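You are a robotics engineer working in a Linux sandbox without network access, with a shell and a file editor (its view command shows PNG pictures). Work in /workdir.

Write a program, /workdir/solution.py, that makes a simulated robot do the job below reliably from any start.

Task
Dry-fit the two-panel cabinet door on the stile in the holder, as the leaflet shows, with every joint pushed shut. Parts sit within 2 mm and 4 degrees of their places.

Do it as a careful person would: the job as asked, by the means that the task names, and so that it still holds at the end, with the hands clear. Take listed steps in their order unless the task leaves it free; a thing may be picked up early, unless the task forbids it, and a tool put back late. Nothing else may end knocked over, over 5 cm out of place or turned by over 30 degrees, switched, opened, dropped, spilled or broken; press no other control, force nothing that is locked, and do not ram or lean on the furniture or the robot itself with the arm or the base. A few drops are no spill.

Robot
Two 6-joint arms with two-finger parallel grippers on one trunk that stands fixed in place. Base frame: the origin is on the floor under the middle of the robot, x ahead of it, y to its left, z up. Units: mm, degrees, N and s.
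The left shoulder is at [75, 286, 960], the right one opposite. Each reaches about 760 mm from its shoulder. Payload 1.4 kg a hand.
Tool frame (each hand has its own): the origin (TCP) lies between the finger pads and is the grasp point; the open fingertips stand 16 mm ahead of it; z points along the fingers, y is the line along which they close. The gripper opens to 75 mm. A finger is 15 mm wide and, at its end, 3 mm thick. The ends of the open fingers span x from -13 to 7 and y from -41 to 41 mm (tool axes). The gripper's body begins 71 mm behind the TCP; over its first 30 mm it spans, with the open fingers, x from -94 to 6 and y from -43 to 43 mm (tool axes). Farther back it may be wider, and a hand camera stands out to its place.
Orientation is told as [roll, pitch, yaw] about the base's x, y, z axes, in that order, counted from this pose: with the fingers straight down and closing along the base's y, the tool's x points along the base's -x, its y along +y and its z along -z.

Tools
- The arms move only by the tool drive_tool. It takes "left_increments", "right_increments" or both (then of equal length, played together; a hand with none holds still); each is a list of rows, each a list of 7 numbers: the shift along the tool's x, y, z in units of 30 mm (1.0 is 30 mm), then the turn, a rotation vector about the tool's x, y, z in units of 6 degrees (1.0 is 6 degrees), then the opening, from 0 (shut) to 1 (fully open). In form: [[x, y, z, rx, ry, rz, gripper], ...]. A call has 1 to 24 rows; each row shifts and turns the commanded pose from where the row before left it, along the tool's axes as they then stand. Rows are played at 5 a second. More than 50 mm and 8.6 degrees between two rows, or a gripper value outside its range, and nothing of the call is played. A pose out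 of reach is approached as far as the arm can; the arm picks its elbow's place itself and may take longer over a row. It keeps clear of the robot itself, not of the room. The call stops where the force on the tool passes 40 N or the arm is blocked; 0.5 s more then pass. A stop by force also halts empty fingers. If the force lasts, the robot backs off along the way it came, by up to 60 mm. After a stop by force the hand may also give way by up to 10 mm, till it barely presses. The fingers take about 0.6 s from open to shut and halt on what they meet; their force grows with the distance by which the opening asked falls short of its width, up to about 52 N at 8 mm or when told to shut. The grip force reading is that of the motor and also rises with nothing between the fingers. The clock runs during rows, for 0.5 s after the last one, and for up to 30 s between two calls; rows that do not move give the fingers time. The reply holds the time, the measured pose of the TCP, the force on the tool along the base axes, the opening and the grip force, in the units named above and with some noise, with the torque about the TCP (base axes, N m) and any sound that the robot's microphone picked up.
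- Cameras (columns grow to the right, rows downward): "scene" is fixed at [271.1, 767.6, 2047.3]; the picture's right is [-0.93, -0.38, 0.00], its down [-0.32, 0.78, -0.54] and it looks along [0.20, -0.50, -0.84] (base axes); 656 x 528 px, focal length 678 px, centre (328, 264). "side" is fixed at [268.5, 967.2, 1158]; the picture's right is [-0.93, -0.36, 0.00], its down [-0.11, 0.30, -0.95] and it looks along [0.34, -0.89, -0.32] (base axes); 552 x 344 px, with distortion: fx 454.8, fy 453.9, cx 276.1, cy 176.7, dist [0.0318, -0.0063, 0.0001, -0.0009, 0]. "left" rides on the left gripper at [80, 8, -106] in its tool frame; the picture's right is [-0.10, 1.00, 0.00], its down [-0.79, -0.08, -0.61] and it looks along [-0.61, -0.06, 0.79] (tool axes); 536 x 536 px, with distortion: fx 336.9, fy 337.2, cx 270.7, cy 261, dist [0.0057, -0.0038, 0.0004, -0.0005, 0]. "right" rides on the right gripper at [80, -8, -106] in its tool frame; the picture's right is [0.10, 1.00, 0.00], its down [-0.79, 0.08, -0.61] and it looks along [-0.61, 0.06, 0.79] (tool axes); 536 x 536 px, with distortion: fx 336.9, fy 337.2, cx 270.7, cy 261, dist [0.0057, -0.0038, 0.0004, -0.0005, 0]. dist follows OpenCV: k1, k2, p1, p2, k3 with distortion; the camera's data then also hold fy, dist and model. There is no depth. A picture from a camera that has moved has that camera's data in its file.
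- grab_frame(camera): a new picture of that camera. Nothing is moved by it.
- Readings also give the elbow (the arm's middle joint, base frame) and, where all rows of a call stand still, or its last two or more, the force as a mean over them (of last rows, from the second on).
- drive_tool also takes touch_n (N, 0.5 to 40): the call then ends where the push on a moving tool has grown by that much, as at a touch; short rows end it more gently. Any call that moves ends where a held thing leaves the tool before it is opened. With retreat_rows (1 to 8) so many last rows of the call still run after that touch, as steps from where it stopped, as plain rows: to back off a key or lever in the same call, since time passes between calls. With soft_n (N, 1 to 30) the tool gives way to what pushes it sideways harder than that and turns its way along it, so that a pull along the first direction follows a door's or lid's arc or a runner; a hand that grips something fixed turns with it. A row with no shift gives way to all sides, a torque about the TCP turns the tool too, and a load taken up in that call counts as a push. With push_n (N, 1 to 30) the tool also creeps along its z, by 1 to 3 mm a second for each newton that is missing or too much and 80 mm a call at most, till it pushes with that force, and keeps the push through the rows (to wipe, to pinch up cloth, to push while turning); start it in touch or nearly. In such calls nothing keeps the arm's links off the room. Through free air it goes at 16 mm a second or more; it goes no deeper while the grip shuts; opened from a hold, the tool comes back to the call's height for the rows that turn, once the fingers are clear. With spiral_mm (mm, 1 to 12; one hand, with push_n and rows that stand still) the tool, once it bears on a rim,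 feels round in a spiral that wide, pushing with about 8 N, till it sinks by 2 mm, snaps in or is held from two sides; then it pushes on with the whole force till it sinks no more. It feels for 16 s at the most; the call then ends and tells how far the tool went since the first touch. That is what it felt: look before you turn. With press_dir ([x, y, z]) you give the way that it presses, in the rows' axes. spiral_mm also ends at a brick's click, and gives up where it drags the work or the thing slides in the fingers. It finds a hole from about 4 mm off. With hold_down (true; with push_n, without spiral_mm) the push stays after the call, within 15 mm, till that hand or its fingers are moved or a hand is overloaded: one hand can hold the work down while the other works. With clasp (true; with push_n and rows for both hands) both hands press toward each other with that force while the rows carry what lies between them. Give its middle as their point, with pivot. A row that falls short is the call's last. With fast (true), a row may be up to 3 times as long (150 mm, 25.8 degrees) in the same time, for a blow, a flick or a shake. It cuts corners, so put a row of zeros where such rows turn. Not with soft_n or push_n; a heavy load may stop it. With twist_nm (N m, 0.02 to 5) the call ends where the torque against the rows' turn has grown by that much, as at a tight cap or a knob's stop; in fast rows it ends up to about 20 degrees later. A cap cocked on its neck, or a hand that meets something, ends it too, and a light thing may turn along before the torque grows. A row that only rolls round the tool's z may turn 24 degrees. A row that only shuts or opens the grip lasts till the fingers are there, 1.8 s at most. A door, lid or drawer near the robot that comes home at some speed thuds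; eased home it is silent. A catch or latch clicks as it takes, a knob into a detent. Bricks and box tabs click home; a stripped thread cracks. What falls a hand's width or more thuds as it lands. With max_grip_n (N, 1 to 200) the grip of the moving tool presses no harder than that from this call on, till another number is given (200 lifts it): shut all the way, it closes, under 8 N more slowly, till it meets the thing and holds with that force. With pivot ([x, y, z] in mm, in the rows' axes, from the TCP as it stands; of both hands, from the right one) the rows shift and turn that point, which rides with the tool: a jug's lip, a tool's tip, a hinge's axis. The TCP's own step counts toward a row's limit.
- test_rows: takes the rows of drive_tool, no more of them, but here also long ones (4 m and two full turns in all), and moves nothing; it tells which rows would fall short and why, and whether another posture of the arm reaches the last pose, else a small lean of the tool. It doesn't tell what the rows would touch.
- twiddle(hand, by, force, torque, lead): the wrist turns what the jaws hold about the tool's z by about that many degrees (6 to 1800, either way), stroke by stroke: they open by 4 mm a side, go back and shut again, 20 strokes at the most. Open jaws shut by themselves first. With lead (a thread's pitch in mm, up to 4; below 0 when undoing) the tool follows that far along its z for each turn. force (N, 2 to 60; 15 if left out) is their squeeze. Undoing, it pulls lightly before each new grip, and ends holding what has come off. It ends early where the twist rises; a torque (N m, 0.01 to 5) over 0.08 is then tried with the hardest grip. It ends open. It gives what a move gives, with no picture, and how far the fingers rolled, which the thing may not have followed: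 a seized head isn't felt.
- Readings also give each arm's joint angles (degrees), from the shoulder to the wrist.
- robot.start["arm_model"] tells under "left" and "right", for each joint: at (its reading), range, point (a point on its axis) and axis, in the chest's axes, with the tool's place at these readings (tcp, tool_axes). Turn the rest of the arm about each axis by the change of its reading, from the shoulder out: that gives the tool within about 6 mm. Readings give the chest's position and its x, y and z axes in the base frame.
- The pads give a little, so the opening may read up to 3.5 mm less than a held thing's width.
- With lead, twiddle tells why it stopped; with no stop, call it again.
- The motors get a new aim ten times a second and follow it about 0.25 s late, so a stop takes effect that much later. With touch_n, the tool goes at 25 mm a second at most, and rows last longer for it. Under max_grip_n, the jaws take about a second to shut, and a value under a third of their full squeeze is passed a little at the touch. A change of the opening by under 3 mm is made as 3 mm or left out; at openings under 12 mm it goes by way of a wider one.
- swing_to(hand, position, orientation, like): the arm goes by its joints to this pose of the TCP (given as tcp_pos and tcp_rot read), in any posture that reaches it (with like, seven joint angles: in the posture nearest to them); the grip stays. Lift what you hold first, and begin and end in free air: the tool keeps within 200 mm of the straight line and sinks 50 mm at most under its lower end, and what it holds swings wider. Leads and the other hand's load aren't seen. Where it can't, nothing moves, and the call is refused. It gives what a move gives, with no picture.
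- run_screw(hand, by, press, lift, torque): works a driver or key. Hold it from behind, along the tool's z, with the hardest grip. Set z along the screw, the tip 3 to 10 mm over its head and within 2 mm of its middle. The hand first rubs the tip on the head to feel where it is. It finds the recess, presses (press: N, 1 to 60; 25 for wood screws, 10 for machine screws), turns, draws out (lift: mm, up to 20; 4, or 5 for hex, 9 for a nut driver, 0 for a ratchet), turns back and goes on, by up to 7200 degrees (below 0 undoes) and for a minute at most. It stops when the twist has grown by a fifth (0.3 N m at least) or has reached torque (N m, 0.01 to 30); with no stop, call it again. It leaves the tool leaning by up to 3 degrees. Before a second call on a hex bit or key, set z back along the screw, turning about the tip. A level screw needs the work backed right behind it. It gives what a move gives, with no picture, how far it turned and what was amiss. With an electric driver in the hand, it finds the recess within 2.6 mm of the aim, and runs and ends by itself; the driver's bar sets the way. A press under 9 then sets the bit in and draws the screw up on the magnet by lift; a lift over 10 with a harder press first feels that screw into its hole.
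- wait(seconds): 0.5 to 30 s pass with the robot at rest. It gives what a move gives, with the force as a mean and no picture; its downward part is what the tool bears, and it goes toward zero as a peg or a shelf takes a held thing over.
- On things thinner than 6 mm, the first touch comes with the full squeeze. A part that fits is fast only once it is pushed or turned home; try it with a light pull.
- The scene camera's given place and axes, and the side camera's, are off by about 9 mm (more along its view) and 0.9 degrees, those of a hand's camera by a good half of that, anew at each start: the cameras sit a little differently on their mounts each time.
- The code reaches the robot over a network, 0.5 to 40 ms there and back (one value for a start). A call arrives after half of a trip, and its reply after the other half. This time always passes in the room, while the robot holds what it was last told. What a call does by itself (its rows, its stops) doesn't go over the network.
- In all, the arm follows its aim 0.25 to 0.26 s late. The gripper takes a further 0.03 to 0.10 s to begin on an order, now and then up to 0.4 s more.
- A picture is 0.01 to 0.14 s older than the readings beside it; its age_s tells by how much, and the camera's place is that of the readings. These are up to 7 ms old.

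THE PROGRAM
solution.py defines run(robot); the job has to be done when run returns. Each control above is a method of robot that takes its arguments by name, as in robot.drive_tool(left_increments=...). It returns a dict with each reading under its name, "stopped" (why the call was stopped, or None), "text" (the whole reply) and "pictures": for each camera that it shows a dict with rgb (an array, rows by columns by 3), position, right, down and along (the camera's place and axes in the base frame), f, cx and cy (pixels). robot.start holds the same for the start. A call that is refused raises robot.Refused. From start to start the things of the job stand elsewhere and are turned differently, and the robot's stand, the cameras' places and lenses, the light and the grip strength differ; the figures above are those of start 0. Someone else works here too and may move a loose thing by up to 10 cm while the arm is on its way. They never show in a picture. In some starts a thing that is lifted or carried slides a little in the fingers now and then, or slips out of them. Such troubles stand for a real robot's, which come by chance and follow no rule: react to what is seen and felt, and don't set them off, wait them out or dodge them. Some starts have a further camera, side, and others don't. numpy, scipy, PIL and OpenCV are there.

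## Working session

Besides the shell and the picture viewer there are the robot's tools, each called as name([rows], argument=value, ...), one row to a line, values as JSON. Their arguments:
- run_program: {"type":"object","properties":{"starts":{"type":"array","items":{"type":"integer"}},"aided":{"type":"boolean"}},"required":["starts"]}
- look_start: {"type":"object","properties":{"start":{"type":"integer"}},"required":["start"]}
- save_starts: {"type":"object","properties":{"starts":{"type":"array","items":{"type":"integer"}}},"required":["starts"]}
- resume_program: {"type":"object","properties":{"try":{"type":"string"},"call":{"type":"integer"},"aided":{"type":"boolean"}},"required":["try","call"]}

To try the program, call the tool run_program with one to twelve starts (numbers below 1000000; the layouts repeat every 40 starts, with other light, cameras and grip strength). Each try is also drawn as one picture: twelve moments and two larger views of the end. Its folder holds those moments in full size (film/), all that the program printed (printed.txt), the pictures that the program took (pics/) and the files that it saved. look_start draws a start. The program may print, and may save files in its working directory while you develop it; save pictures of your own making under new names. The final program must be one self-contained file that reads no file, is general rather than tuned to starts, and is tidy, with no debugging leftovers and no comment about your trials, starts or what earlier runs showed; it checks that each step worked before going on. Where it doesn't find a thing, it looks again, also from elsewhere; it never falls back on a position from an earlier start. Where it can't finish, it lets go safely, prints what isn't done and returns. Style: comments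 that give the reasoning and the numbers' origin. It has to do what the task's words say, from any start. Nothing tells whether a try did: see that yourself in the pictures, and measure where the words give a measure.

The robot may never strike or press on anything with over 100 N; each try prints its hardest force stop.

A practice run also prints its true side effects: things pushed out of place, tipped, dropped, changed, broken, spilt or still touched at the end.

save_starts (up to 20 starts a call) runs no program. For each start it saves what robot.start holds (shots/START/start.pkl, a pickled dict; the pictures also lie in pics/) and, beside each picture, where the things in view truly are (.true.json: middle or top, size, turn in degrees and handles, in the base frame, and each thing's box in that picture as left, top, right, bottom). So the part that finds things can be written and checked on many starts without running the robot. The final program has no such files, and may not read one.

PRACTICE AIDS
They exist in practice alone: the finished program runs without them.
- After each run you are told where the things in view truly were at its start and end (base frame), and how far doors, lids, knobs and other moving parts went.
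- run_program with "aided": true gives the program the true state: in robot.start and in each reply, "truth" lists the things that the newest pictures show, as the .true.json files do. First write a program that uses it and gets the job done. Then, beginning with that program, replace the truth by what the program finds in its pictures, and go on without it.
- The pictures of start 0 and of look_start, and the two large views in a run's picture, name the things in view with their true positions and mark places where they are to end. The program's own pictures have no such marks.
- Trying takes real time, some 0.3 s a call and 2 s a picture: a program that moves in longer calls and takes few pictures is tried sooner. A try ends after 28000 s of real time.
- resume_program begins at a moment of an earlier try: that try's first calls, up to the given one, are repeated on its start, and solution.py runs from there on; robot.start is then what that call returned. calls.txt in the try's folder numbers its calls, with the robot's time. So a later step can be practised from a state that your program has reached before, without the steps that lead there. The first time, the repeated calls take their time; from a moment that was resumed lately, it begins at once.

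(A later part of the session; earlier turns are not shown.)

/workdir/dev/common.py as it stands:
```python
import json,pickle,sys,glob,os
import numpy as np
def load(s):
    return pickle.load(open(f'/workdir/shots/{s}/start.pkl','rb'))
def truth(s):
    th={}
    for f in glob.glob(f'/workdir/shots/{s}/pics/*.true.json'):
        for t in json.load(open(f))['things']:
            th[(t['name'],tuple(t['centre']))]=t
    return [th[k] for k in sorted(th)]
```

```bash
cd /workdir; cat src/j_fitting.py src/l_job.py dev/hook.py
```

```text
# ---------------------------------------------------------------------------
# Putting a part into its seat, and pushing it home
# ---------------------------------------------------------------------------

SHUT = 0.9                              # a joint with a smaller gap (mm) is taken as shut
FORCES = (18, 26, 33)                   # push fits take up to about 25 N; the robot stops at 40


def look_at_joint(cell, arm, freedom, reach=12):
    """Both hand cameras look, so that neither has to judge a distance along its line of sight."""
    freedoms = [freedom] + [cell.rocking()] * bool(cell.door)
    for _ in range(3):
        if cell.look([arm, arm.other], freedoms, reach).found:
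            return
        freedom.spread, reach = 2 * freedom.spread, 1.7 * reach
    raise Setback("the part is not seen at its seat")


def line_up(cell, arm, way, offset):
    """Brings the part's lower edge to just above where it goes in."""
    seat, half = way.seat, way.seat.kind.shape.half
    beyond = half[1] * 0.8 if seat.wedge else 0
    for height in (6, 4, 4, 4):
        look_at_joint(cell, arm, cell.in_jaws(arm))
        goal = shift(*offset) @ way.tool(arm.grasp, seat.entry + height, way.tilt, beyond)
        ends = apply(inv(arm.grasp) @ inv(way.flip),
                     [(s * half[0], 0, -half[2] * np.sign(seat.T[2, 2])) for s in (-1, 1)])
        off = apply(arm.tool(), ends) - apply(goal, ends)
        say('line', height, off.ravel())
        if height == 4 and norm(off[:, :2]).max() < 1.0 and np.abs(off[:, 2]).max() < 3:
            return
        arm.settle(goal, 0.8, points=ends)


def plug_in(cell, arm, way, offset):
    """Lowers a part onto its tapered tenons; tells whether it went past their tips."""
    seat = way.seat
    arm.move(shift(*offset) @ way.tool(arm.grasp, seat.entry - 4, 0), speed=3, free=False)
    say('down', seat.misses(arm.held.T).ravel(), arm.force)
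    if seat.misses(arm.held.T)[:, 2].max() > seat.entry - 3.5:
        arm.shove(4, 6, PINCH)
    look_at_joint(cell, arm, cell.in_jaws(arm))
    say('plug', seat.misses(arm.held.T).ravel(), arm.force)
    return seat.misses(arm.held.T)[:, 2].max() < seat.entry - 1.5


def wedge_in(cell, arm, way, offset):
    """Sets the tilted part's foot into the slot, draws it against the near wall and rights it."""
    seat, part, grasp = way.seat, arm.held, arm.grasp
    thick = seat.kind.shape.half[1]

    def go(stages, speed):
        path, _ = arm.solve(np.array([shift(*offset) @ way.tool(grasp, seat.entry - depth, tilt, beyond)
                                      for depth, tilt, beyond in stages]))
        arm.through(list(path), speed, free=False)
        say('wedge', stages[-1], seat.misses(part.T).ravel(), arm.force, arm.width)

    go([(3, way.tilt, 0.8 * thick), (4, way.tilt, -2)], 3)
    go([(5, tilt, -2) for tilt in np.linspace(way.tilt, way.lean, 4)], 8)
    if way.lean:
        arm.jaws(0, HINGE)
        go([(6, tilt, -1) for tilt in np.linspace(way.lean, 0, 5)], 8)
        upright = shift(z=seat.entry) @ seat.T @ way.flip
        arm.grasp = inv(upright) @ way.tool(grasp, seat.entry, 0)
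    go([(10, 0, 0), (22, 0, 0)], 5)
    look_at_joint(cell, arm, cell.in_jaws(arm, 3, 3, tilt=2.5))
    say('wedged', seat.misses(part.T).ravel())
    if seat.misses(part.T)[:, 2].max() > seat.entry - 6:
        return False
    go([(depth, 0, 0) for depth in np.linspace(22, seat.entry - way.hold + 1, 8)], 12)
    return True


def in_seat(seat, part, mm):
    """A part in its seat can slide up and down, rock a little, and has some play."""
    half = seat.kind.shape.half
    foot = part.T @ shift(z=(10 - half[2]) * np.sign(part.T[2, 2]))
    rock = min(2.0, mm / half[0] / DEG)
    return Freedom([part], foot, [0.6, 0.4, mm, 1.2, rock, min(1.5, 0.5 / half[0] / DEG)])


def press_pose(cell, arm, part, point):
    """The cheapest way to set the shut fingertips on a point, and the tool's point that bears."""
    heading, pitch, roll = grid(range(-90, 91, 15), range(0, 91, 10), range(-90, 91, 45))
    R = rz(heading) @ ry(-pitch) @ DOWN @ rz(roll)
    tip = corners((-6, -3.2, 16), (5, 3.2, 16))
    low = np.exp(-(R @ tip.T)[:, 2] / 0.3)
    bearing = (low / low.sum(1, keepdims=True)) @ tip
    T = pose(R, point - (R @ bearing[..., None])[..., 0])
    q, leeway = arm.solve(np.array([shift(z=12) @ T, shift(z=-8) @ T]))
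    i = np.flatnonzero(leeway.min(0) > 6)
    gap = body_gap(arm.balls(q[1, i], 0), ARM_RADII, cell.obstacles(part))
    above = body_gap(arm.balls(q[0, i], 0)[:, :len(HAND_BALLS)][:, ~FINGER_BALLS],
                     HAND_BALLS[~FINGER_BALLS, 3], [part]) - 15
    cost = np.full(len(T), np.inf)
    cost[i] = pitch[i] / 60 + np.abs(roll[i]) / 200 + cramp(np.minimum(gap, above), leeway.min(0)[i])
    best = cost.argmin()
    return cost[best], T[best], bearing[best]


def press(cell, seat, part, x):
    """Presses on the part's top at x along it, harder and harder, until that joint has gone down."""
    def spot():
        return apply(part.T, (x, 0, part.shape.half[2] * np.sign(part.T[2, 2])))

    def gap():
        return np.interp(x, part.shape.half[0] * np.array([-1, 1]), seat.misses(part.T)[:, 2])

    options = [(*press_pose(cell, arm, part, spot()), arm) for arm in cell.arms]
    cost, T, bearing, arm = min(options, key=lambda option: option[0])
    if np.isinf(cost):
        raise Setback("no hand reaches where the part has to be pressed")
    start = gap()
    arm.jaws(0)
    cell.watch(arm.other, spot() + corners((0, -25, -50), (0, 25, 0)), avoid=[arm.solve(T)[0]])
    cell.travel(arm, shift(z=12) @ T)
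    for height in (5, 2):
        look_at_joint(cell, arm, in_seat(seat, part, 1.5))
        T[:3, 3] = spot() - T[:3, :3] @ bearing
        arm.settle(shift(z=height) @ T, points=[bearing])
    arm.move(shift(z=-2) @ T, speed=3, free=False)
    for force in FORCES if seat.joints else (4, 8):
        before = apply(arm.tool(), bearing)[2]
        arm.shove(gap(), force, bearing)
        sunk = max(before - apply(arm.tool(), bearing)[2], 0)
        part.T = lowered(seat, part, x, min(sunk, gap()))
        look_at_joint(cell, arm, in_seat(seat, part, 1.5 + sunk / 2))
        say('press', x, force, 'sunk %.1f' % sunk, seat.misses(part.T).ravel(), apply(arm.tool(), bearing) - spot())
        if gap() < max(SHUT, start - 9) or norm(apply(arm.tool(), bearing) - spot()) > 6:
            break
    arm.move(shift(z=20) @ arm.tool(), free=False)


def lowered(seat, part, x, by):
    """Where the part is if it has gone down at x; a long one then turns about its other end."""
    if len(seat.joints) < 2 or not x:
        return shift(z=-by) @ part.T
    return part.T @ about(-x * X, ry(by / (2 * x) / DEG * np.sign(part.T[2, 2])))


def push_home(cell, arm, way):
    """Pushes a gripped part down to where it is to be let go."""
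    seat, part = way.seat, arm.held
    for force in FORCES:
        gap = seat.misses(part.T)[:, 2].mean() - way.hold
        if gap < SHUT:
            return
        arm.shove(gap, force, apply(inv(arm.tool()), part.T[:3, 3]))
        say('push', force, seat.misses(part.T).ravel(), arm.force)
        look_at_joint(cell, arm, cell.in_jaws(arm, 3))
        say('   seen', seat.misses(part.T).ravel())


def fit_part(cell, plan, part):
    arm, way, seat = plan.arm, plan.way, plan.way.seat
    hover = way.tool(arm.grasp, seat.entry + 14, way.tilt)
    half = seat.kind.shape.half
    mouth = seat.T[:3, 3] + Z * (seat.entry - half[2])
    sights = mouth + corners((-half[0], 0, -15), (half[0], 0, 25)) @ cell.holder.T[:3, :3].T
    postures, _ = arm.solve(np.array([hover, way.tool(arm.grasp, way.hold, 0)]))
    cell.watch(arm.other, sights, avoid=list(postures), across=[(hover @ arm.mount)[:3, 2]])
    cell.travel(arm, hover)
    # What the pictures cannot resolve is searched for, a little way along and across the door.
    for along, across in ((0, 0), (0, 0), (1.2, 0), (-1.2, 0), (0, 1.2), (0, -1.2)):
        offset = cell.holder.T[:3, :3] @ (along, across, 0)
        line_up(cell, arm, way, offset)
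        grasp, above = arm.grasp, arm.tool()
        try:
            if (wedge_in if seat.wedge else plug_in)(cell, arm, way, offset):
                break
        except Setback:
            if arm.slipped():
                raise
        arm.move(shift(z=above[2, 3] - arm.tool()[2, 3] + 3) @ arm.tool(), free=False)
        if seat.wedge:
            arm.grasp = grasp
            arm.jaws(0)
    else:
        raise Setback(f"the {part.name} does not go in")
    if len(seat.joints) == 1:
        with contextlib.suppress(Setback):
            push_home(cell, arm, way)
    cell.seat(seat, part, way.flip)
    let_go(arm)
    if not seat.joints:
        part.T = seat.T


def drive_home(cell, seat):
    """Looks at a part in its seat, and presses on the widest joint until all are shut."""
    part = seat.part
    for _ in range(8):
        look_at_joint(cell, cell.left, in_seat(seat, part, 2.5))
        say('seated', seat.name, seat.misses(part.T).ravel())
        gaps = seat.gaps(part.T)
        if seat.flip(part) is None:
            raise Setback(f"the {part.name} is not in its seat")
        if gaps.max() < SHUT + 0.3:
            return
        press(cell, seat, part, (seat.joints or [0])[gaps.argmax()])
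    raise Setback(f"the {part.name} does not go home")


# ---------------------------------------------------------------------------
# The job
# ---------------------------------------------------------------------------

ATTEMPTS = 8                            # at one seat


def kit():
    """All that is to be found on the bench, in groups that move as one."""
    def tray(name, shape, part, kind, places):
        body = Body(name, shape, shift(z=TABLE + shape.half[2]))
        return [body] + [Part(part, kind, shift(x, y, TABLE + z), body) for x, y, z in places]

    return [[Body("leaflet", LEAFLET, shift(z=TABLE))],
            tray("stand", STAND, "panel", PANEL_KIND, [(0, -28, 78), (0, 28, 78)]),
            tray("block", BLOCK, "tenon", TENON_KIND, zip(*grid((-32.5, 32.5), (-50, 0, 50), [25]))),
            *([Part(name, kind)] for name, kind in [("stile", STILE_KIND), ("rail", NARROW_KIND)] * 2
              + [("rail", WIDE_KIND)])]


def choose(cell, seat):
    """The loose part that is to go into the seat."""
    parts = [body for body in cell.bodies if body.shape is seat.kind.shape and body not in cell.door]
    if not parts:
        raise Setback(f"there is nothing to make the {seat.name} of")
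    if seat.kind is STILE_KIND:
        # A stile on or behind the holder must go first: later it could not be got at.
        return max(parts, key=lambda part: apply(part.T, STILE.vertices)[:, 0].max()
                   - 3 * body_gap(apply(part.T, STILE_KIND.balls), STILE_KIND.radii, [cell.holder],
                                  bench=False))
    started = [part for part in parts if seat.flip(part) is not None]
    return started[0] if started else min(parts, key=lambda part: min(
        pick_options(cell, arm, part)[0].min() for arm in cell.arms)
        + norm(part.T[:2, 3] - seat.T[:2, 3]) / 1000)


def fill(cell, seat):
    """Goes on from whatever state the work is in, until the seat holds its part."""
    for _ in range(6):
        part = cell.left.held or cell.right.held
        if not part:
            survey(cell)
            part = choose(cell, seat)
            if (flip := seat.flip(part)) is not None:
                return cell.seat(seat, part, flip)
        plan = Plan(cell, part, seat)
        if np.isinf(plan.cost):
            if cell.hand_with(part):
                put_down(cell, cell.hand_with(part))
            raise Setback(f"no grasp gets the {part.name} into its seat")
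        say('plan %.1f' % plan.cost, plan.arm.name, log6(plan.grasp.T), plan.lean, plan.way and (plan.way.lean, plan.way.hold))
        if not cell.hand_with(part):
            take(cell, plan, part)
        elif plan.way:
            return fit_part(cell, plan, part)
        else:
            hand_over(cell, plan, part)
    raise Setback(f"the {part.name} keeps changing hands")


def regain(cell):
    """After a setback: notes what has slipped out, and gets the hands clear of what they are at."""
    for arm in cell.arms:
        if arm.slipped():
            cell.lose(arm.held)
            arm.held = None
    for arm in sorted(cell.arms, key=lambda arm: bool(arm.held)):
        with contextlib.suppress(Setback):
            arm.relax()
            if arm.held in cell.door:
                let_go(arm)
            elif cell.gaps(arm, arm.q) < 8:
                arm.jaws(0 if arm.held else max(arm.opening, arm.width + 12))
                arm.move(shift(z=25) @ arm.tool() if arm.held else arm.tool() @ shift(z=-30), free=False)


def persist(cell, step, attempts=ATTEMPTS):
    for attempt in range(attempts):
        try:
            return step()
        except Setback as setback:
            print(f"setback: {setback}")
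            say('SETBACK', setback)
            regain(cell)
            if attempt == attempts - 1:
                raise


def complete(cell, seat):
    say('=====', seat.name)
    if seat in cell.open_seats():
        fill(cell, seat)
    drive_home(cell, seat)


def run(robot):
    cell = Cell(robot)
    try:
        for arm in cell.arms:
            arm.anchor()
        persist(cell, functools.partial(find_holder, cell), 3)
        cell.missing += kit()
        for seat in cell.seats:
            persist(cell, functools.partial(complete, cell, seat))
        print("The door is together.")
    except Setback:
        print("not done:", ", ".join(seat.name for seat in cell.open_seats()) or "the last joints")
    for arm in cell.arms:
        with contextlib.suppress(Setback):
            if arm.held:
                persist(cell, functools.partial(put_down, cell, arm), 3)
    for arm in cell.arms:
        with contextlib.suppress(Setback):
            cell.park(arm)
"""development logging: overlays of every look, trace of every call"""
from sim import *
import core
LOG=open('trace.txt','w'); N=[0,0]
def say(*a): print(f'[{N[1]}]',*a,file=LOG,flush=True)
core.say=say
_look=Cell.look
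def look(self,arms,freedoms=(),reach=12,views=None,**k):
    t=time.time(); before={b:b.T for b in self.bodies}
    fit=_look(self,arms,freedoms,reach,views,**k); N[0]+=1
    ims=[]; at=0
    for v in fit.views:
        im=cv2.resize(v.rgb[:,:,::-1],None,fx=3,fy=3,interpolation=cv2.INTER_CUBIC); c=[]
        for e in fit.edges:
            if e.view is not v: continue
            for u,m,w in zip(e.uv,fit.matched[at:],e.weight): cv2.circle(im,(int((u[0]+.5)*3),int((u[1]+.5)*3)),1,(0,255,0) if m>.45*w else (0,0,255),-1)
            at+=len(e.uv)
            if freedoms and e.body is freedoms[0].members[0] and len(e.uv): c=e.uv
        ims.append(cv2.resize(im,None,fx=1/3,fy=1/3,interpolation=cv2.INTER_AREA))
        x,y=np.clip((np.mean(c,0) if len(c) else v.centre)*3-268,0,np.array(im.shape[1::-1])-536).astype(int); ims.append(im[y:y+536,x:x+536])
    mosaic(ims,2,f'L{N[0]:03d}.jpg')
    say(f'look L{N[0]:03d}',[a.name for a in arms],fit.found,'sup %.2f/%d'%fit.support(),*['| %s %.2f/%d'%(f.members[0].name,*fit.support(f.members))+' '+str(f.spread@f.x) for f in freedoms],'cam %.1f/%.1f'%tuple(np.max([norm((f.spread@f.x).reshape(2,3)) for f in fit.freedoms[len(freedoms):]],0)),'%.1fs'%(time.time()-t))
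    return fit
Cell.look=look
class Spy:
    def __init__(s,robot): s.r=robot; s.start=robot.start; s.Refused=robot.Refused; s.truth=None; s.last={}
    def __getattr__(s,n):
        def f(**k):
            r=getattr(s.r,n)(**k); N[1]+=1
            if n=='grab_frame' and k['camera'] in ('scene','side'):
                if k['camera'] not in s.last: pickle.dump(r['pictures'][k['camera']],open(k['camera']+'.pkl','wb'))
                s.last.update(r['pictures'])
            if r.get('truth'): s.truth=r['truth']
            extra=[l for l in r['text'].split('\n') if l and not l.startswith(('clock','left_','right_','chest','left joints','right joints','stops so far'))] if n!='grab_frame' else ''
            if extra: say(n,extra)
            return r
        return f
def true(cell,name):
    return [(t['centre'],t['yaw'],t['tilt']) for t in cell.robot.truth or [] if name in t['name']]
def show(views,bodies,scene):
    N[0]+=1; mosaic([draw(v,bodies,scene,2,col=(0,0,255)) for v in views],1,f'L{N[0]:03d}.jpg'); say(f'show L{N[0]:03d}')
core.show=show
_fv=core.fixed_view
def fixed_view(cell,camera):
    v=_fv(cell,camera); return v
_survey=core.survey
def survey(cell):
    try: _survey(cell)
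    finally:
        if cell.robot.last.get('scene'):
            v=View(cell.robot.last['scene']); v.T=cell.cameras['scene']; show([v],cell.bodies,cell.bodies)
core.survey=survey
_drive=core.drive_home
def drive_home(cell,seat):
    _drive(cell,seat)
    say('true',[t for t in true(cell,seat.part.name) if norm(np.array(t[0])-seat.T[:3,3])<45])
core.drive_home=drive_home
def go(robot):
    import traceback
    core.print=lambda *a: (say('PRINT',*a), print(*a) if 'setback' not in a[0] else 0)
    t=time.time()
    try: core.run(Spy(robot))
    except Exception: say(traceback.format_exc()[-1500:]); print('EXC')
    print('calls',N[1],'%.0fs'%(time.time()-t))
```

```bash
cd /workdir; cat src/k_finding.py
```

```text
# ---------------------------------------------------------------------------
# Finding things anywhere on the bench
# ---------------------------------------------------------------------------

BENCH = np.array([(-275, -640), (400, 640)])        # the bench top, measured from the holder
REACHED = np.array([(400, -250), (750, 250)])       # where a holder can be that both arms reach
FOUND = 0.42                                        # true finds have a merit of 0.5 to 0.9
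MOUNTING = np.array([9, 9, 15, 0.9, 0.9, 0.9])       # how far a room's camera is off its data
UNKNOWN = 0.35                                      # the share of any colour where nothing is seen


def ramp(value, low, high):
    return np.clip((value - low) / (high - low), 0, 1)


def materials(view, centre):
    """How much each pixel looks like each material. The grey bench sets the white balance."""
    rgb = cv2.GaussianBlur(view.rgb.astype(np.float32), (0, 0), 1.0) + 1
    spots = np.column_stack(grid(range(-200, 300, 10), range(-560, 561, 10), [TABLE])) + (*centre, 0)
    u, v = view.project(spots[view.shows(spots)]).astype(int).T
    samples = rgb[v, u][np.argsort(rgb[v, u].sum(1))]
    rgb /= np.median(samples[len(samples) // 10:len(samples) * 6 // 10], axis=0)
    light, (r, g, b) = rgb.mean(2), np.moveaxis(rgb / rgb.sum(2, keepdims=True), 2, 0)
    # Against the bench, r - b is 0.06 to 0.2 for wood and over 0.26 for the stained panels.
    orange, red = ramp(r - b, 0.21, 0.27), ramp(r - g, 0.32, 0.4)
    wood = ramp(r - b, 0.035, 0.075) * (1 - orange)
    return {"wood": wood * ramp(light, 1.1, 1.9), "beech": ramp(r - b, 0.06, 0.1) * ramp(light, 1.3, 2.0),
            "brown": wood * (1 - ramp(light, 1.9, 2.4)), "orange": orange * (1 - red),
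            "white": (1 - ramp(r - b, 0.1, 0.16)) * ramp(light, 1.6, 2.4)}


def sample(view, image, points):
    """The image's values where the points are seen (... x n x 3)."""
    uv = view.project(points.astype(np.float32)).astype(np.float32).reshape(-1, points.shape[-2], 2)
    values = [cv2.remap(image, uv[at:at + 30000], None, cv2.INTER_NEAREST, borderValue=UNKNOWN)
              for at in range(0, len(uv), 30000)]
    return np.concatenate(values).reshape(points.shape[:-1])


def carried(group, motion):
    """Copies of a group of bodies, moved; the first carries the others."""
    copies = [copy.copy(body) for body in group]
    for body in copies:
        body.T, body.carrier = motion @ body.T, None if body is copies[0] else copies[0]
    return copies


def surface(body):
    """Points spread over a body's top, or over its face if it is a sheet."""
    points = np.column_stack(grid(*[np.linspace(-0.75, 0.75, 3 + int(h / 60)) * h
                                    for h in body.shape.half])) + body.shape.middle
    if body.shape is LEAFLET:
        points[:, 1] = 0.57 * points[:, 2] - 96
    points = apply(body.T, points)
    if body.shape is not LEAFLET and body.carrier is None:
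        points[:, 2] = apply(body.T, body.shape.hulls[0])[:, 2].max()
    elif body.carrier:
        points = points[points[:, 2] > points[:, 2].mean() + 1]
    return np.unique(points.round(), axis=0)


class Search:
    """Looks through one picture. What known bodies cover counts neither for nor against a find."""

    def __init__(self, cell, view):
        self.cell, self.view = cell, view
        centre = cell.holder.T[:2, 3] if cell.holder else REACHED.mean(0)
        self.colours, self.area = materials(view, centre), BENCH + centre if cell.holder else REACHED

    def uncovered(self):
        covered = np.zeros(self.view.rgb.shape[:2], np.uint8)
        for body in self.cell.bodies + self.view.screens:
            for hull in body.shape.hulls:
                points = apply(body.T, hull)
                if (apply(inv(self.view.T), points)[:, 2] > 5).all():
                    cv2.fillConvexPoly(covered, cv2.convexHull(
                        self.view.project(points).round().astype(np.int32)), 1)
        return {name: np.where(covered, UNKNOWN, image) for name, image in self.colours.items()}

    def filling(self, colours, group, places):
        """How well the bodies' own colours fill them, with the group shifted to each place."""
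        return np.mean([sample(self.view, colours[body.shape.colour], surface(body) + places[:, None])
                        .mean(1) for body in group], 0)

    def guesses(self, colours, group, count):
        """The likeliest places for a group: its colours lie inside its outline, and not outside."""
        view, found, kept = copy.copy(self.view), [], []
        view.screens, size = [], norm(group[0].shape.half[:2] if group[0].shape is LEAFLET
                                      else group[0].shape.half)
        step = np.clip(size / 12, 3, 12)
        places = np.column_stack(grid(*(np.arange(*ends, step) for ends in self.area.T), [0]))
        middle = sample(view, cv2.dilate(colours[group[-1].shape.colour], np.ones((9, 9))),
                        (places + group[0].T[:3, 3] + Z * group[0].shape.middle[2])[:, None])
        places = places[(middle[:, 0] >= UNKNOWN) | (len(group) > 1)]
        eye, sight = view.T[:3, 3], view.T[:3, 2]
        ahead = (eye + sight * (TABLE - eye[2]) / min(sight[2], -0.3)) * (1, 1, 0)
        for yaw in np.arange(-180, 0, min(step / size / DEG, 15)) if len(places) else ():
            turned = carried(group, pose(rz(yaw)))
            filled = self.filling(colours, turned, places)
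            index = np.argsort(-filled)[:1500]
            near, score = places[index], filled[index] / 2
            probe = carried(turned, shift(*ahead))
            for body in probe:
                edges = Edges(view, body, probe)
                index = np.flatnonzero(edges.outline)
                index = index[::len(index) // 36 + 1]
                for sign in (1, -1) if len(index) else ():
                    points = edges.P[index] - ahead - sign * 0.75 * step * unit(edges.rate[index])
                    score += sign / len(probe) * sample(view, colours[body.shape.colour],
                                                        points + near[:, None]).mean(1)
            found += [(score[i], *near[i, :2], yaw) for i in np.argsort(-score)[:60]]
        for _, x, y, yaw in sorted(found, reverse=True):
            if len(kept) < count and all(np.hypot(x - a, y - b) + abs(np.sin((yaw - c) * DEG)) * size
                                         > 2 * step for a, b, c in kept):
                kept.append((x, y, yaw))
                yield carried(group, pose(rz(yaw), (x, y, 0)))

    def merit(self, group, colours, mm=6):
        """Fits a group to the picture; near 1 if all its edges and its colours are there."""
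        lead = group[0]
        freedom = Freedom(group, pose(EYE, lead.T[:3, 3]),
                          [mm, mm, mm / 6, 0.3, 0.3, min(mm, 9) / norm(lead.shape.half) / DEG])
        scene = list(dict.fromkeys(self.cell.bodies + group))
        share, length = Fit([self.view], group, scene, [freedom], mm).support()
        return share * length / (length + 2) * np.sqrt(self.filling(colours, group, 0 * EYE)[0])

    def gone(self, group):
        """Whether a group should show in the picture, and does not."""
        points, eye = surface(group[0]), self.view.T[:3, 3]
        others = [body for body in self.cell.bodies if body not in group] + self.view.screens
        if (self.view.shows(points) & (first_hit(eye, points, others) > 1)).mean() < 0.6:
            return False
        before = [body.T for body in group]
        merit = self.merit(group, self.colours, 5 if group[0].examined else 12)
        moved = norm(before[0][:3, 3] - group[0].T[:3, 3])
        if merit < 0.5 or moved > 4: say('still', group[0].name, '%.2f' % merit, moved.round())
        if group[0].examined and moved < 8:     # what the hands' cameras told is more exact
            for body, T in zip(group, before):
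                body.T = T
        else:
            group[0].examined = False
        return merit < 0.7 * FOUND

    def find(self, group, least=FOUND):
        """Puts the group at the best of its likely places, in any of its stances."""
        colours, cell = self.uncovered(), self.cell
        lead = group[0]
        rivals = [(self.merit(guess, colours, max(6, norm(lead.shape.half) / 12)), guess)
                  for stance in stances(group)
                  for guess in self.guesses(colours, stance, 4 if cell.holder else 12)]
        rivals = [(merit, guess) for merit, guess in rivals if not overlaps(guess[0], cell.bodies) and (
            not isinstance(lead, Part) or abs(at_rest(cell, guess[0]) - guess[0].T)[2, 3] < 7)]
        # A part may also be in the seat that is next to be filled, or have dropped back into its tray.
        places = [(seat.T, None) for seat in cell.open_seats()[:1] if seat.kind.shape is lead.shape]
        if isinstance(lead, Part) and lead.home and lead.home[0] in cell.bodies:
            places.append((lead.home[0].T @ lead.home[1], lead.home[0]))
        for T, tray in places:
            guess = [Body(lead.name, lead.shape, T, tray)]
            if not overlaps(guess[0], [body for body in cell.bodies if body.shape is lead.shape]):
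                rivals.append((self.merit(guess, self.colours, 1.5), guess))
        merit, found = max(rivals, key=lambda rival: rival[0], default=(0, None))
        say('find', group[0].name, '%.2f' % merit, found and log6(found[0].T))
        if merit > least:
            for body, twin in zip(group, found):
                body.T = twin.T
            lead.carrier = found[0].carrier
            cell.bodies += group
            cell.missing[:] = [other for other in cell.missing if other[0] is not lead]


def stances(group):
    """The ways in which a group can rest on the bench, each placed at the origin."""
    lead = group[0]
    if not isinstance(lead, Part):
        return [carried(group, shift(z=lead.T[2, 3]) @ inv(lead.T))]
    turns = (rx(90), EYE) if lead.shape in (STILE, PANEL) else (rx(90), EYE, ry(90))
    return [[Body(lead.name, lead.shape, pose(R, Z * (TABLE + up + np.abs(R[2]) @ lead.shape.half)))]
            for R in turns for up in ((0, PLATE) if lead.shape is STILE else (0,))]


def core(body):
    axis = body.shape.half.argmax()
    return apply(body.T, body.shape.middle
                 + np.outer(np.linspace(-0.8, 0.8, 20), EYE[axis] * body.shape.half))


def at_rest(cell, body):
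    """The body's pose when it is set down on the bench, or on the holder's plate if it is over it."""
    over = (np.abs(apply(inv(cell.holder.T), core(body))[:, :2]) < HOLDER.half[:2]).all(1).any()
    height = TABLE + PLATE * over + np.abs(body.T[2, :3]) @ body.shape.half
    return shift(z=height - body.T[2, 3]) @ body.T


def overlaps(body, others):
    return body_gap(core(body), np.zeros(20), others, bench=False) < 0


def fixed_view(cell, camera):
    """A picture from a camera of the room, which is first set right against what is well known."""
    view = cell.picture(camera)
    known = [body for body in cell.bodies if (body.carrier or body).examined]
    share = 0.5 if camera in cell.cameras else 1.0
    view.T = cell.cameras.get(camera, view.T)
    if known:
        fit = Fit([view], known, cell.bodies, [Freedom([view], view.T, share * MOUNTING)], 25 * share)
        if fit.support()[0] < 0.4:
            fit.place(0 * fit.x)
    cell.cameras[camera] = view.T
    return view


def searches(cell):
    """One picture after the other: from the room's cameras, then from the hands'."""
    for camera in ("scene", "side"):
        if camera in cell.robot.start["pictures"]:
            yield Search(cell, fixed_view(cell, camera))
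    patches = ((200, 300), (-90, 300), (110, 0), (-90, 0), (-90, -330), (150, -330))
    for x, y in patches if cell.holder else ():
        arm = cell.right if y < 0 else cell.left
        with contextlib.suppress(Setback):
            cell.park(arm.other)
            calibrate(cell, arm)
            points = cell.holder.T[:3, 3] + (x, y, 0) + corners((-90, -130, -30), (90, 130, -30))
            cell.watch(arm, points, dips=(40, 52, 64), ranges=(340, 420, 500))
            views = [cell.view(arm)]
            cell.look([arm], views=views)
            yield Search(cell, views[0])


def survey(cell):
    """Checks that everything is still where it was, and searches for what is not."""
    for arm in cell.arms:
        cell.park(arm)
    for count, search in enumerate(searches(cell)):
        for body in cell.leaders() if count == 0 else ():
            if search.gone(cell.group(body)):
                cell.lose(body)
        # Big things come first, as a small one may look like a piece of a big one.
        for group in sorted(cell.missing, key=lambda group: -norm(group[0].shape.half)):
            search.find(group)
        if not cell.missing:
            break
    needed = [group[0].name for group in cell.missing if group[-1].shape not in (BLOCK, STAND)]
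    if needed:
        raise Setback("not found: " + ", ".join(needed))
    for arm in cell.arms:
        calibrate(cell, arm)
    for body in sorted(cell.leaders(), key=lambda body: body.T[1, 3]):
        if not body.examined:
            examine(cell, body)


def find_holder(cell):
    """All else is measured from the holder, so an error in its place does no harm."""
    holder = Body("holder", HOLDER, shift(z=TABLE + 34.5))
    cell.missing.append([holder])
    for arm in cell.arms:
        cell.park(arm)
    for search in searches(cell):
        search.find([holder], 0.75 * FOUND)
        if holder in cell.bodies:
            break
    else:
        cell.missing.clear()
        raise Setback("the holder is not found")
    view = search.view
    Fit([view], [holder], [holder], [on_bench(holder, 30, 3), Freedom([view], view.T, MOUNTING)], 6)
    cell.holder, cell.seats, holder.examined = holder, seats(holder), True
    # Other people's benches adjoin on both sides, and odds and ends stand along the back.
    x, y, _ = holder.T[:3, 3]
    cell.keep_out += [zone((x - 300, y + side * 650, 0), (x + 500, y + side * 1400, 930))
                      for side in (-1, 1)] + [zone((x + 300, y - 650, 0), (x + 900, y + 650, 1500))]
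    cell.unseen = [zone((x + 40, y - 650, 0), (x + 300, y + 650, 1010)),
                   zone((x - 100, y - 650, 0), (x + 300, y + 650, 890))]


def calibrate(cell, arm):
    """Learns where the arm's camera and fingers truly are, from five views of the holder."""
    postures = []
    while len(arm.sightings) < 5:
        cell.park(arm.other)
        if not arm.sightings and not postures:
            cell.find_fingers(arm)
        if len(postures) == 10:
            raise Setback(f"the {arm.name} camera does not find the holder")
        cell.watch(arm, apply(cell.holder.T, np.outer((-150, -50, 50, 150), X)), fresh=postures,
                   ranges=(190, 260, 340, 420))
        postures.append(arm.q)
        cell.look([arm], [], 30 if arm.sightings else 70)


def rivals(cell, part):
    """All the ways in which a part that was seen from afar may truly lie, with their freedoms."""
    axis = part.shape.half.argmax()
    kinds = (NARROW_KIND, WIDE_KIND) if part.name == "rail" else (part.kind,)
    start = part.T
    for kind, roll in itertools.product(kinds, range(0, 360, 30)):
        rolled = start @ pose(turn(axis, roll))
        if roll < 180 or kind in (STILE_KIND, NARROW_KIND):
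            part.kind, part.T = kind, rolled
            if roll % 90 == 0:
                part.T = at_rest(cell, part)
                yield cell.resting(part, 5), 1.0
            # It may also be propped up on something, which is less likely.
            part.T = rolled
            yield Freedom([part], rolled, [5, 5, 5, *(3 + 6 * EYE[axis])]), 0.93


def examine(cell, body):
    """A close look from the side shows just how a thing lies, and which face has the grooves."""
    group, postures, single = cell.group(body), [], isinstance(body, Part)
    arms = sorted(cell.arms, key=lambda arm: -arm.side * (body.T[1, 3] - cell.holder.T[1, 3]))
    for arm in (arms[0], arms[0], arms[1], arms[0]):
        cell.park(arm.other)
        try:
            cell.watch(arm, np.vstack([apply(b.T, b.shape.vertices) for b in group]), fresh=postures,
                       across=[body.T[:3, body.shape.half.argmax()] * single], dips=(40, 52, 64),
                       ranges=(220, 280, 350, 420))
        except Setback:
            continue
        postures.append(arm.q)
        views = [cell.view(arm)]
        cell.look([arm], views=views)
        fit = Fit(views, group, cell.bodies, cell.loose(body, 12), 45)
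        share, clear = fit.support()[0], True
        if single:
            results = []
            for freedom, likelihood in rivals(cell, body):
                trial = Fit(views, group, cell.bodies, [freedom], 14)
                results.append((trial.evidence(group) * likelihood, trial.support()[0], body.kind, body.T))
            evidence, share, body.kind, body.T = max(results, key=lambda result: result[0])
            margin = min(evidence - e for e, _, kind, T in results
                         if kind is not body.kind or kind.flip_between(T, body.T, 40) is None)
            clear = margin > 0.02 * evidence + 1
            say('   ', 'ev %.0f margin %.1f' % (evidence, margin), body.shape.half)
        say('examine', body.name, arm.name, 'share %.2f' % share, log6(body.T)); show(views, group, cell.bodies)
        if share < (0.65 if single else 0.45):      # the trays are dark, so their edges are faint
            fit.place(0 * fit.x)
        elif clear:
            body.examined = True
            return
    cell.lose(body)
    raise Setback(f"the {body.name} is not seen clearly")
```

```bash
cd /workdir; cat trc ev mo; cat solution.py; cat dev/sim.py | head -60; ls runs | tail -8; ls dev; ls runs/022_start12 | head -20
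```

```text
#!/bin/bash
# tr [start] : newest trace
d=$(ls -d /workdir/runs/*start$1 | tail -1); cat $d/trace.txt | sed 's/  */ /g; s/\[ /[/g; s/ \]/]/g' | cut -c1-${W:-240}
#!/bin/bash
# ev START : the events of the newest run
W=${W:-170} ./trc $1 | grep -v 'look L.*True\|show L\|PRINT setback\|] line \|] ev \|] find \|] examine \|clamped'
#!/usr/bin/env python3
# mo START n1 n2 ... [-s scale] : mosaic of look pictures of the newest run
import sys,glob,cv2,numpy as np
a=sys.argv[1:]; s=None
if '-s' in a: s=float(a[-1]); a=a[:-2]
d=sorted(glob.glob(f'/workdir/runs/*start{a[0]}'))[-1] if '_' not in a[0] else '/workdir/runs/'+a[0]
ims=[cv2.imread(f'{d}/L{int(n):03d}.jpg') for n in a[1:]]
s=s or (1 if len(ims)==1 else .65)
ims=[cv2.resize(i,None,fx=s,fy=s,interpolation=cv2.INTER_AREA) for i in ims]
h=max(i.shape[0] for i in ims); w=max(i.shape[1] for i in ims)
ims=[np.pad(i,((0,h-i.shape[0]),(0,w-i.shape[1]),(0,0))) for i in ims]; n=min(2,len(ims))
while len(ims)%n: ims.append(0*ims[0])
cv2.imwrite('/workdir/dev/m.png',np.vstack([np.hstack(ims[i:i+n]) for i in range(0,len(ims),n)]))
import os; os.environ['OMP_NUM_THREADS']='1'
import sys; sys.path.insert(0,'/workdir/dev')
from hook import go
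def run(robot): go(robot)
from core import *
HOLD=pickle.load(open('/workdir/dev/holders.pkl','rb'))
class Fake:
    def __init__(s,n): s.start=load(n)
def world(cell,tr,h):
    """bodies from the truth"""
    cell.holder=Body('holder',HOLDER,pose(rz(-90),(h[0],h[1],774.5))); W=dict(stile=[],rail=[],tenon=[],panel=[])
    for t in tr:
        n=t['name']; c=np.array(t['centre'],float); R=rz(t['yaw'])
        if n=='door stile':
            if t['tilt']>45: R=R@rx(90 if np.sin(np.radians(t['yaw']))<0 else -90)
            else: c[2]+=.5
            W['stile'].append(Part('stile',STILE_KIND,pose(R,c)))
        elif 'rail' in n: W['rail'].append(Part(n,NARROW_KIND if 'narrow' in n else WIDE_KIND,pose(R@rx(90),c)))
        elif n=='beech tenon': W['tenon'].append(Part('tenon',TENON_KIND,pose(R,c)))
        elif n=='door panel': W['panel'].append(Part('panel',PANEL_KIND,pose(R,c)))
        elif n=='tenon block': W['block']=Body('block',BLOCK,pose(R,c))
    if len(W['panel'])==2: W['stand']=Body('stand',STAND,pose(W['panel'][0].T[:3,:3],np.r_[(W['panel'][0].T+W['panel'][1].T)[:2,3]/2,753]))
    cell.bodies=[cell.holder]+W['stile']+W['rail']+W['tenon']+W['panel']+[W[k] for k in('block','stand') if k in W]
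    cell.fixed=[cell.holder]
    for p in W['tenon']: p.carrier=W.get('block')
    for p in W['panel']: p.carrier=W.get('stand')
    return W

def leaflet(cell,c,yaw):
    sh=Shape().solid(np.array([(x,y,z) for x in(-210,210) for y,z in((-97,-133),(97,-133),(0,133))],float)).done()
    sh.boxes=[(np.array([0,0,z]),np.array([210,97*(133-z+22)/266,22])) for z in np.linspace(-111,111,6)]
    cell.bodies.append(Body('leaflet',sh,pose(rz(yaw),c)))
018_start36
019_start36
020_start36
021_start12
021_start36
022_start12
022_start36
022_start5
__pycache__
all.py
ba.py
cal_006_start10.pkl
cal_006_start36.pkl
common.py
core.py
ed.py
ex1.py
exlib.py
holders.pkl
hook.py
kin.py
leaf.png
m.png
m2.png
mos0.png
mos1.png
mos_side.png
o1.txt
o2.txt
sim.py
t1.py
t10.py
t11.py
t12.py
t2.py
t3.py
t4.py
t5.py
t6.py
t7.py
t8.py
t9.py
tab.py
vis0.py
vk.py
L001.jpg
L002.jpg
L003.jpg
L004.jpg
L005.jpg
L006.jpg
L007.jpg
L008.jpg
L009.jpg
L010.jpg
L011.jpg
L012.jpg
L013.jpg
L014.jpg
L015.jpg
L016.jpg
L017.jpg
L018.jpg
L019.jpg
L020.jpg
```

View /workdir/start0/pics/000_scene.png

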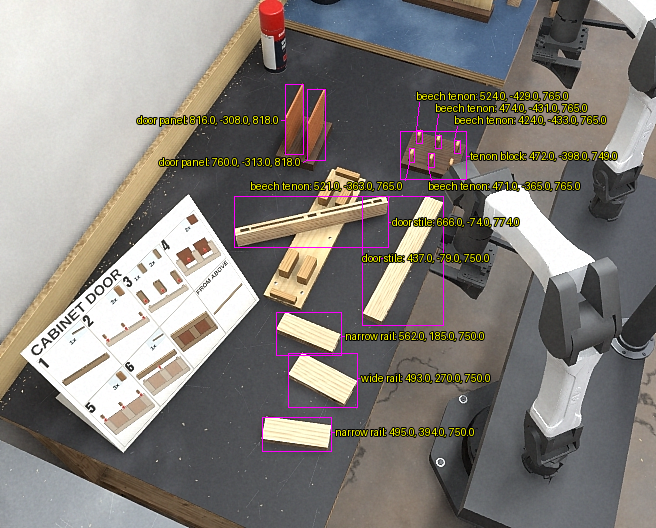

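```bash
cd /workdir; W=200 ./ev 12 | cut -c1-200 | head -90; cat dev/core.py; cat dev/ed.py
```

```text
[5] ===== lower stile
[59] look L025 ['left'] False sup 0.13/25 cam 0.0/0.0 0.0s
[59] plan 0.8 left [-69.9 0. 17.9 0. 135. -0.] 0.0 (0, 0)
[71] plan 0.0 left [-71.2 -0. 17.8 -0.1 131. 0.1] 0.0 (0, 0)
[82] wedge (4, 8, -2) [1.3 0.2 28.6 1.3 0.6 28.8] [1.4 0.5 -1.3] 19.5
[83] wedge (5, np.float64(0.0), -2) [-0.9 0.6 24.7 -0.9 0.4 22.3] [-2.2 -0.4 -2.1] 19.5
[84] wedge (22, 0, 0) [-0.4 0.8 7.4 -0.4 0.5 5.2] [1.8 0.2 -0.4] 19.5
[86] wedged [-0.4 0.6 7.3 -0.5 -0.1 0.3]
[87] wedge (np.float64(31.0), 0, 0) [0.4 0.4 6.6 0.4 -0.6 1.] [-0.3 0.9 2.3] 19.5
[92] seated lower stile [-0.1 0.4 0.2 -0.1 -0. -0.1]
[92] true [([547.0, -10.0, 774.0], 90.0, 0)]
[92] ===== lower left tenon
[97] still leaflet 0.67 4.0
[97] plan 1.7 right [-4.9 0. 20.9 175.7 -0. 39.] 0.0 None
[108] plan 1.5 right [-3. 0.1 19.2 176.1 0. 37.2] 0.0 None
[121] plan 0.4 left [-0. -7.4 -15.5 -46.7 -46.7 -80.9] 0.0 (0, 0)
[129] down [0.2 -0. 15.5 0.2 -0. 15.5] [-0.5 0.3 0.9]
[131] plug [0.2 -0. 15.5 0.2 -0. 15.5] [-0.5 0.3 0.9]
[133] push 18 [1.3 -1.1 2.8 1.3 -1. 2.9] [-0.8 1.1 0.5]
[135] seen [-0.2 -0.3 3.4 -0.2 -0.2 3.5]
[137] push 26 [-0.5 -0.2 -0. -0.5 0.1 0.1] [-2.1 0.9 1.7]
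[139] seen [-0.3 0.4 0.1 -0.3 0.7 0.2]
[144] seated lower left tenon [-0.5 1. -0.1 -0.5 1.3 -0.]
[144] true [([547.0, 148.0, 797.0], 90.0, 179)]
[144] ===== lower middle tenon
[149] plan 0.4 right [0. -7.5 16.3 -96.2 96.2 46.9] 0.0 (0, 0)
[160] plan 0.5 right [0.1 -7.5 15.4 -97.6 97.5 45.4] 0.0 (0, 0)
[171] down [-0.2 0.1 18.7 -0.2 -0. 18.8] [-0.7 -1.1 2.5]
[175] plug [0.9 0.1 13.6 0.9 -0. 13.6] [0.1 -0.3 0.2]
[177] push 18 [0.4 -0.1 0.5 0.4 -0.5 0.4] [2.4 1.5 -2.1]
[179] look L055 ['right', 'left'] False sup 0.72/524 | tenon 0.48/8 [0. 0. 0. 0. 0. 0.] | stile 0.75/267 [0. 0. 0. 0. 0. 0.] cam 0.0/0.0 1.1s
[181] seen [0.8 3.4 -0.1 0.8 3. -0.2]
[186] look L057 ['left', 'right'] False sup 0.78/699 | tenon 0.48/42 [0. 0. 0. 0. 0. 0.] | stile 0.82/432 [0. 0. 0. 0. 0. 0.] cam 0.0/0.0 1.1s
[188] look L058 ['left', 'right'] False sup 0.77/698 | tenon 0.45/42 [0. 0. 0. 0. 0. 0.] | stile 0.81/431 [0. 0. 0. 0. 0. 0.] cam 0.0/0.0 1.1s
[190] seated lower middle tenon [1.4 2.8 -0.5 1.4 2. 0.]
[190] true [([547.0, -11.0, 797.0], -90.0, 1)]
[190] ===== lower right tenon
[195] plan 0.4 right [0. -3.2 19.4 -116.4 116.4 20.5] 0.0 (0, 0)
[206] plan 0.4 right [0.1 -4.1 19.9 -117.6 117.7 18.5] 0.0 (0, 0)
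[215] down [-0.6 0.3 16.5 -0.6 0.3 16.5] [-2.4 -0.6 0.1]
[219] plug [-0.5 0.2 12.5 -0.5 0.3 12.4] [-1.4 -0.4 1.5]
[221] push 18 [-2.1 -0.5 -0.1 -2.1 -0.4 -0.2] [-0.6 -0.2 0.4]
[223] seen [-0.7 -0. -0.1 -0.7 0.1 -0.2]
[228] seated lower right tenon [-0.8 0. -0.2 -0.8 0.2 -0.3]
[228] true [([547.0, -168.0, 797.0], -90.0, 1)]
[228] ===== left rail
[233] plan 0.5 left [0. 11. -44. 69.3 -69.3 69.3] 0.0 (0, 0)
[243] plan 0.1 left [0.1 8.6 -43.6 69.2 -70. 69.3] 0.0 (0, 0)
[254] down [-0.6 1.2 15.8 -0.6 1.2 15.8] [-0.3 -0.3 1.1]
[256] plug [-1.1 0.6 16.4 -1.1 0.6 16.4] [-0.3 -0.3 1.1]
[258] push 18 [-1.3 -3. -0.4 -1.3 -3. -0.6] [-1.4 0.6 0.3]
[260] seen [-2.2 -0.1 0. -2.2 0.1 -0.5]
[265] seated left rail [-2.7 -0.1 -0.3 -2.7 -0.2 -0.3]
[265] true [([547.0, 148.0, 862.0], -90.0, 180)]
[265] ===== middle rail
[270] plan 0.3 left [0. 11. -22. 69.3 -69.3 69.3] 0.0 (0, 0)
[279] plan 0.0 left [0.1 10.9 -21.5 69.5 -69.9 69.1] 0.0 (0, 0)
[298] down [-0.9 -0.9 15.7 -0.9 -0.8 15.5] [-1.5 1.6 1.]
[300] plug [-1.2 0.1 15.5 -1.2 -0.2 15.3] [-1.5 1.6 1.]
[302] push 18 [-3.1 -1.8 -0.8 -3.1 -2.2 -0.7] [-0.2 -0.3 0.9]
[304] seen [-3.1 -0.3 0.2 -3.1 -0.9 0.4]
[309] seated middle rail [-2.1 -0.3 -0.3 -2.1 -0.8 -0.3]
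[309] true [([546.0, -10.0, 862.0], -91.0, 180)]
[309] ===== right rail
[314] plan 1.4 left [0. 11. 44. 69.3 -69.3 69.3] 0.0 None
[324] plan 1.1 left [0.1 11.2 44.8 69. -69.5 69.7] 0.0 None
[343] plan 0.0 right [-0. -5.8 -30.7 -23.4 -23.1 -87.6] 0.0 (0, 0)
[343] SETBACK the left arm finds no place to look from
[345] ===== right rail
[345] plan 0.0 right [-0. -5.8 -30.7 -23.4 -23.1 -87.6] 0.0 (0, 0)
[345] SETBACK the left arm finds no place to look from
[347] ===== right rail
[347] plan 0.0 right [-0. -5.8 -30.7 -23.4 -23.1 -87.6] 0.0 (0, 0)
[347] SETBACK the left arm finds no place to look from
[349] ===== right rail
[349] plan 0.0 right [-0. -5.8 -30.7 -23.4 -23.1 -87.6] 0.0 (0, 0)
[349] SETBACK the left arm finds no place to look from
[351] ===== right rail
[351] plan 0.0 right [-0. -5.8 -30.7 -23.4 -23.1 -87.6] 0.0 (0, 0)
[351] SETBACK the left arm finds no place to look from
[353] ===== right rail
[353] plan 0.0 right [-0. -5.8 -30.7 -23.4 -23.1 -87.6] 0.0 (0, 0)
[353] SETBACK the left arm finds no place to look from
[355] ===== right rail
[355] plan 0.0 right [-0. -5.8 -30.7 -23.4 -23.1 -87.6] 0.0 (0, 0)
[355] SETBACK the left arm finds no place to look from
[357] ===== right rail
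[357] plan 0.0 right [-0. -5.8 -30.7 -23.4 -23.1 -87.6] 0.0 (0, 0)
[357] SETBACK the left arm finds no place to look from
[359] PRINT not done: right rail, left panel, right panel, upper left tenon, upper middle tenon, upper right tenon, upper stile
import glob,sys,pickle,json,time,os
_src=''.join(open(f).read() for f in sorted(glob.glob('/workdir/src/[a-z]_*.py')))
exec(compile(_src,'/workdir/dev/all.py','exec')); open('/workdir/dev/all.py','w').write(_src)
from common import load,truth
np.set_printoptions(precision=1,suppress=True,linewidth=170)
def draw(v,bodies,scene=None,k=1,im=None,col=(0,255,0)):
    if im is None: im=cv2.resize(v.rgb[:,:,::-1],None,fx=k,fy=k,interpolation=cv2.INTER_CUBIC)
    for b in bodies:
        e=Edges(v,b,bodies if scene is None else scene)
        for u in e.uv: cv2.circle(im,(int((u[0]+.5)*k),int((u[1]+.5)*k)),1 if k>1 else 0,col,-1)
    return im
def mosaic(ims,n,path='/workdir/dev/m.png'):
    h=max(i.shape[0] for i in ims); w=max(i.shape[1] for i in ims)
    ims=[np.pad(i,((0,h-i.shape[0]),(0,w-i.shape[1]),(0,0))) for i in ims]
    while len(ims)%n: ims.append(np.zeros_like(ims[0]))
    cv2.imwrite(path,np.vstack([np.hstack(ims[i:i+n]) for i in range(0,len(ims),n)]))
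def truth_bodies(tr):
    B=[]
    for t in tr:
        sh={'door stile':STILE,'narrow rail':NARROW_RAIL,'wide rail':WIDE_RAIL,'door panel':PANEL,'tenon block':BLOCK,'panel stand':STAND,'beech tenon':TENON}.get(t['name'])
        if sh is None: continue
        c=list(t['centre'])
        if sh is STILE and t['tilt']==0: c[2]+=.5
        B.append(Body(t['name'],sh,pose(rz(t['yaw'])@rx(90 if t['tilt']==90 else 0),c)))
    return B
def sub(path,a,b,n=1):
    path='/workdir/src/'+[f for f in __import__('os').listdir('/workdir/src') if f.startswith(path+'_')][0]
    s=open(path).read(); assert a in s,(path,a); open(path,'w').write(s.replace(a,b) if n==0 else s.replace(a,b,n))
def cut(path,start,end,new):
    """replace from `start` up to (not including) `end` (None: end of file)"""
    path='/workdir/src/'+[f for f in __import__('os').listdir('/workdir/src') if f.startswith(path+'_')][0]
    s=open(path).read(); i=s.index(start); j=s.index(end,i+1) if end else len(s); open(path,'w').write(s[:i]+new+s[j:])
```

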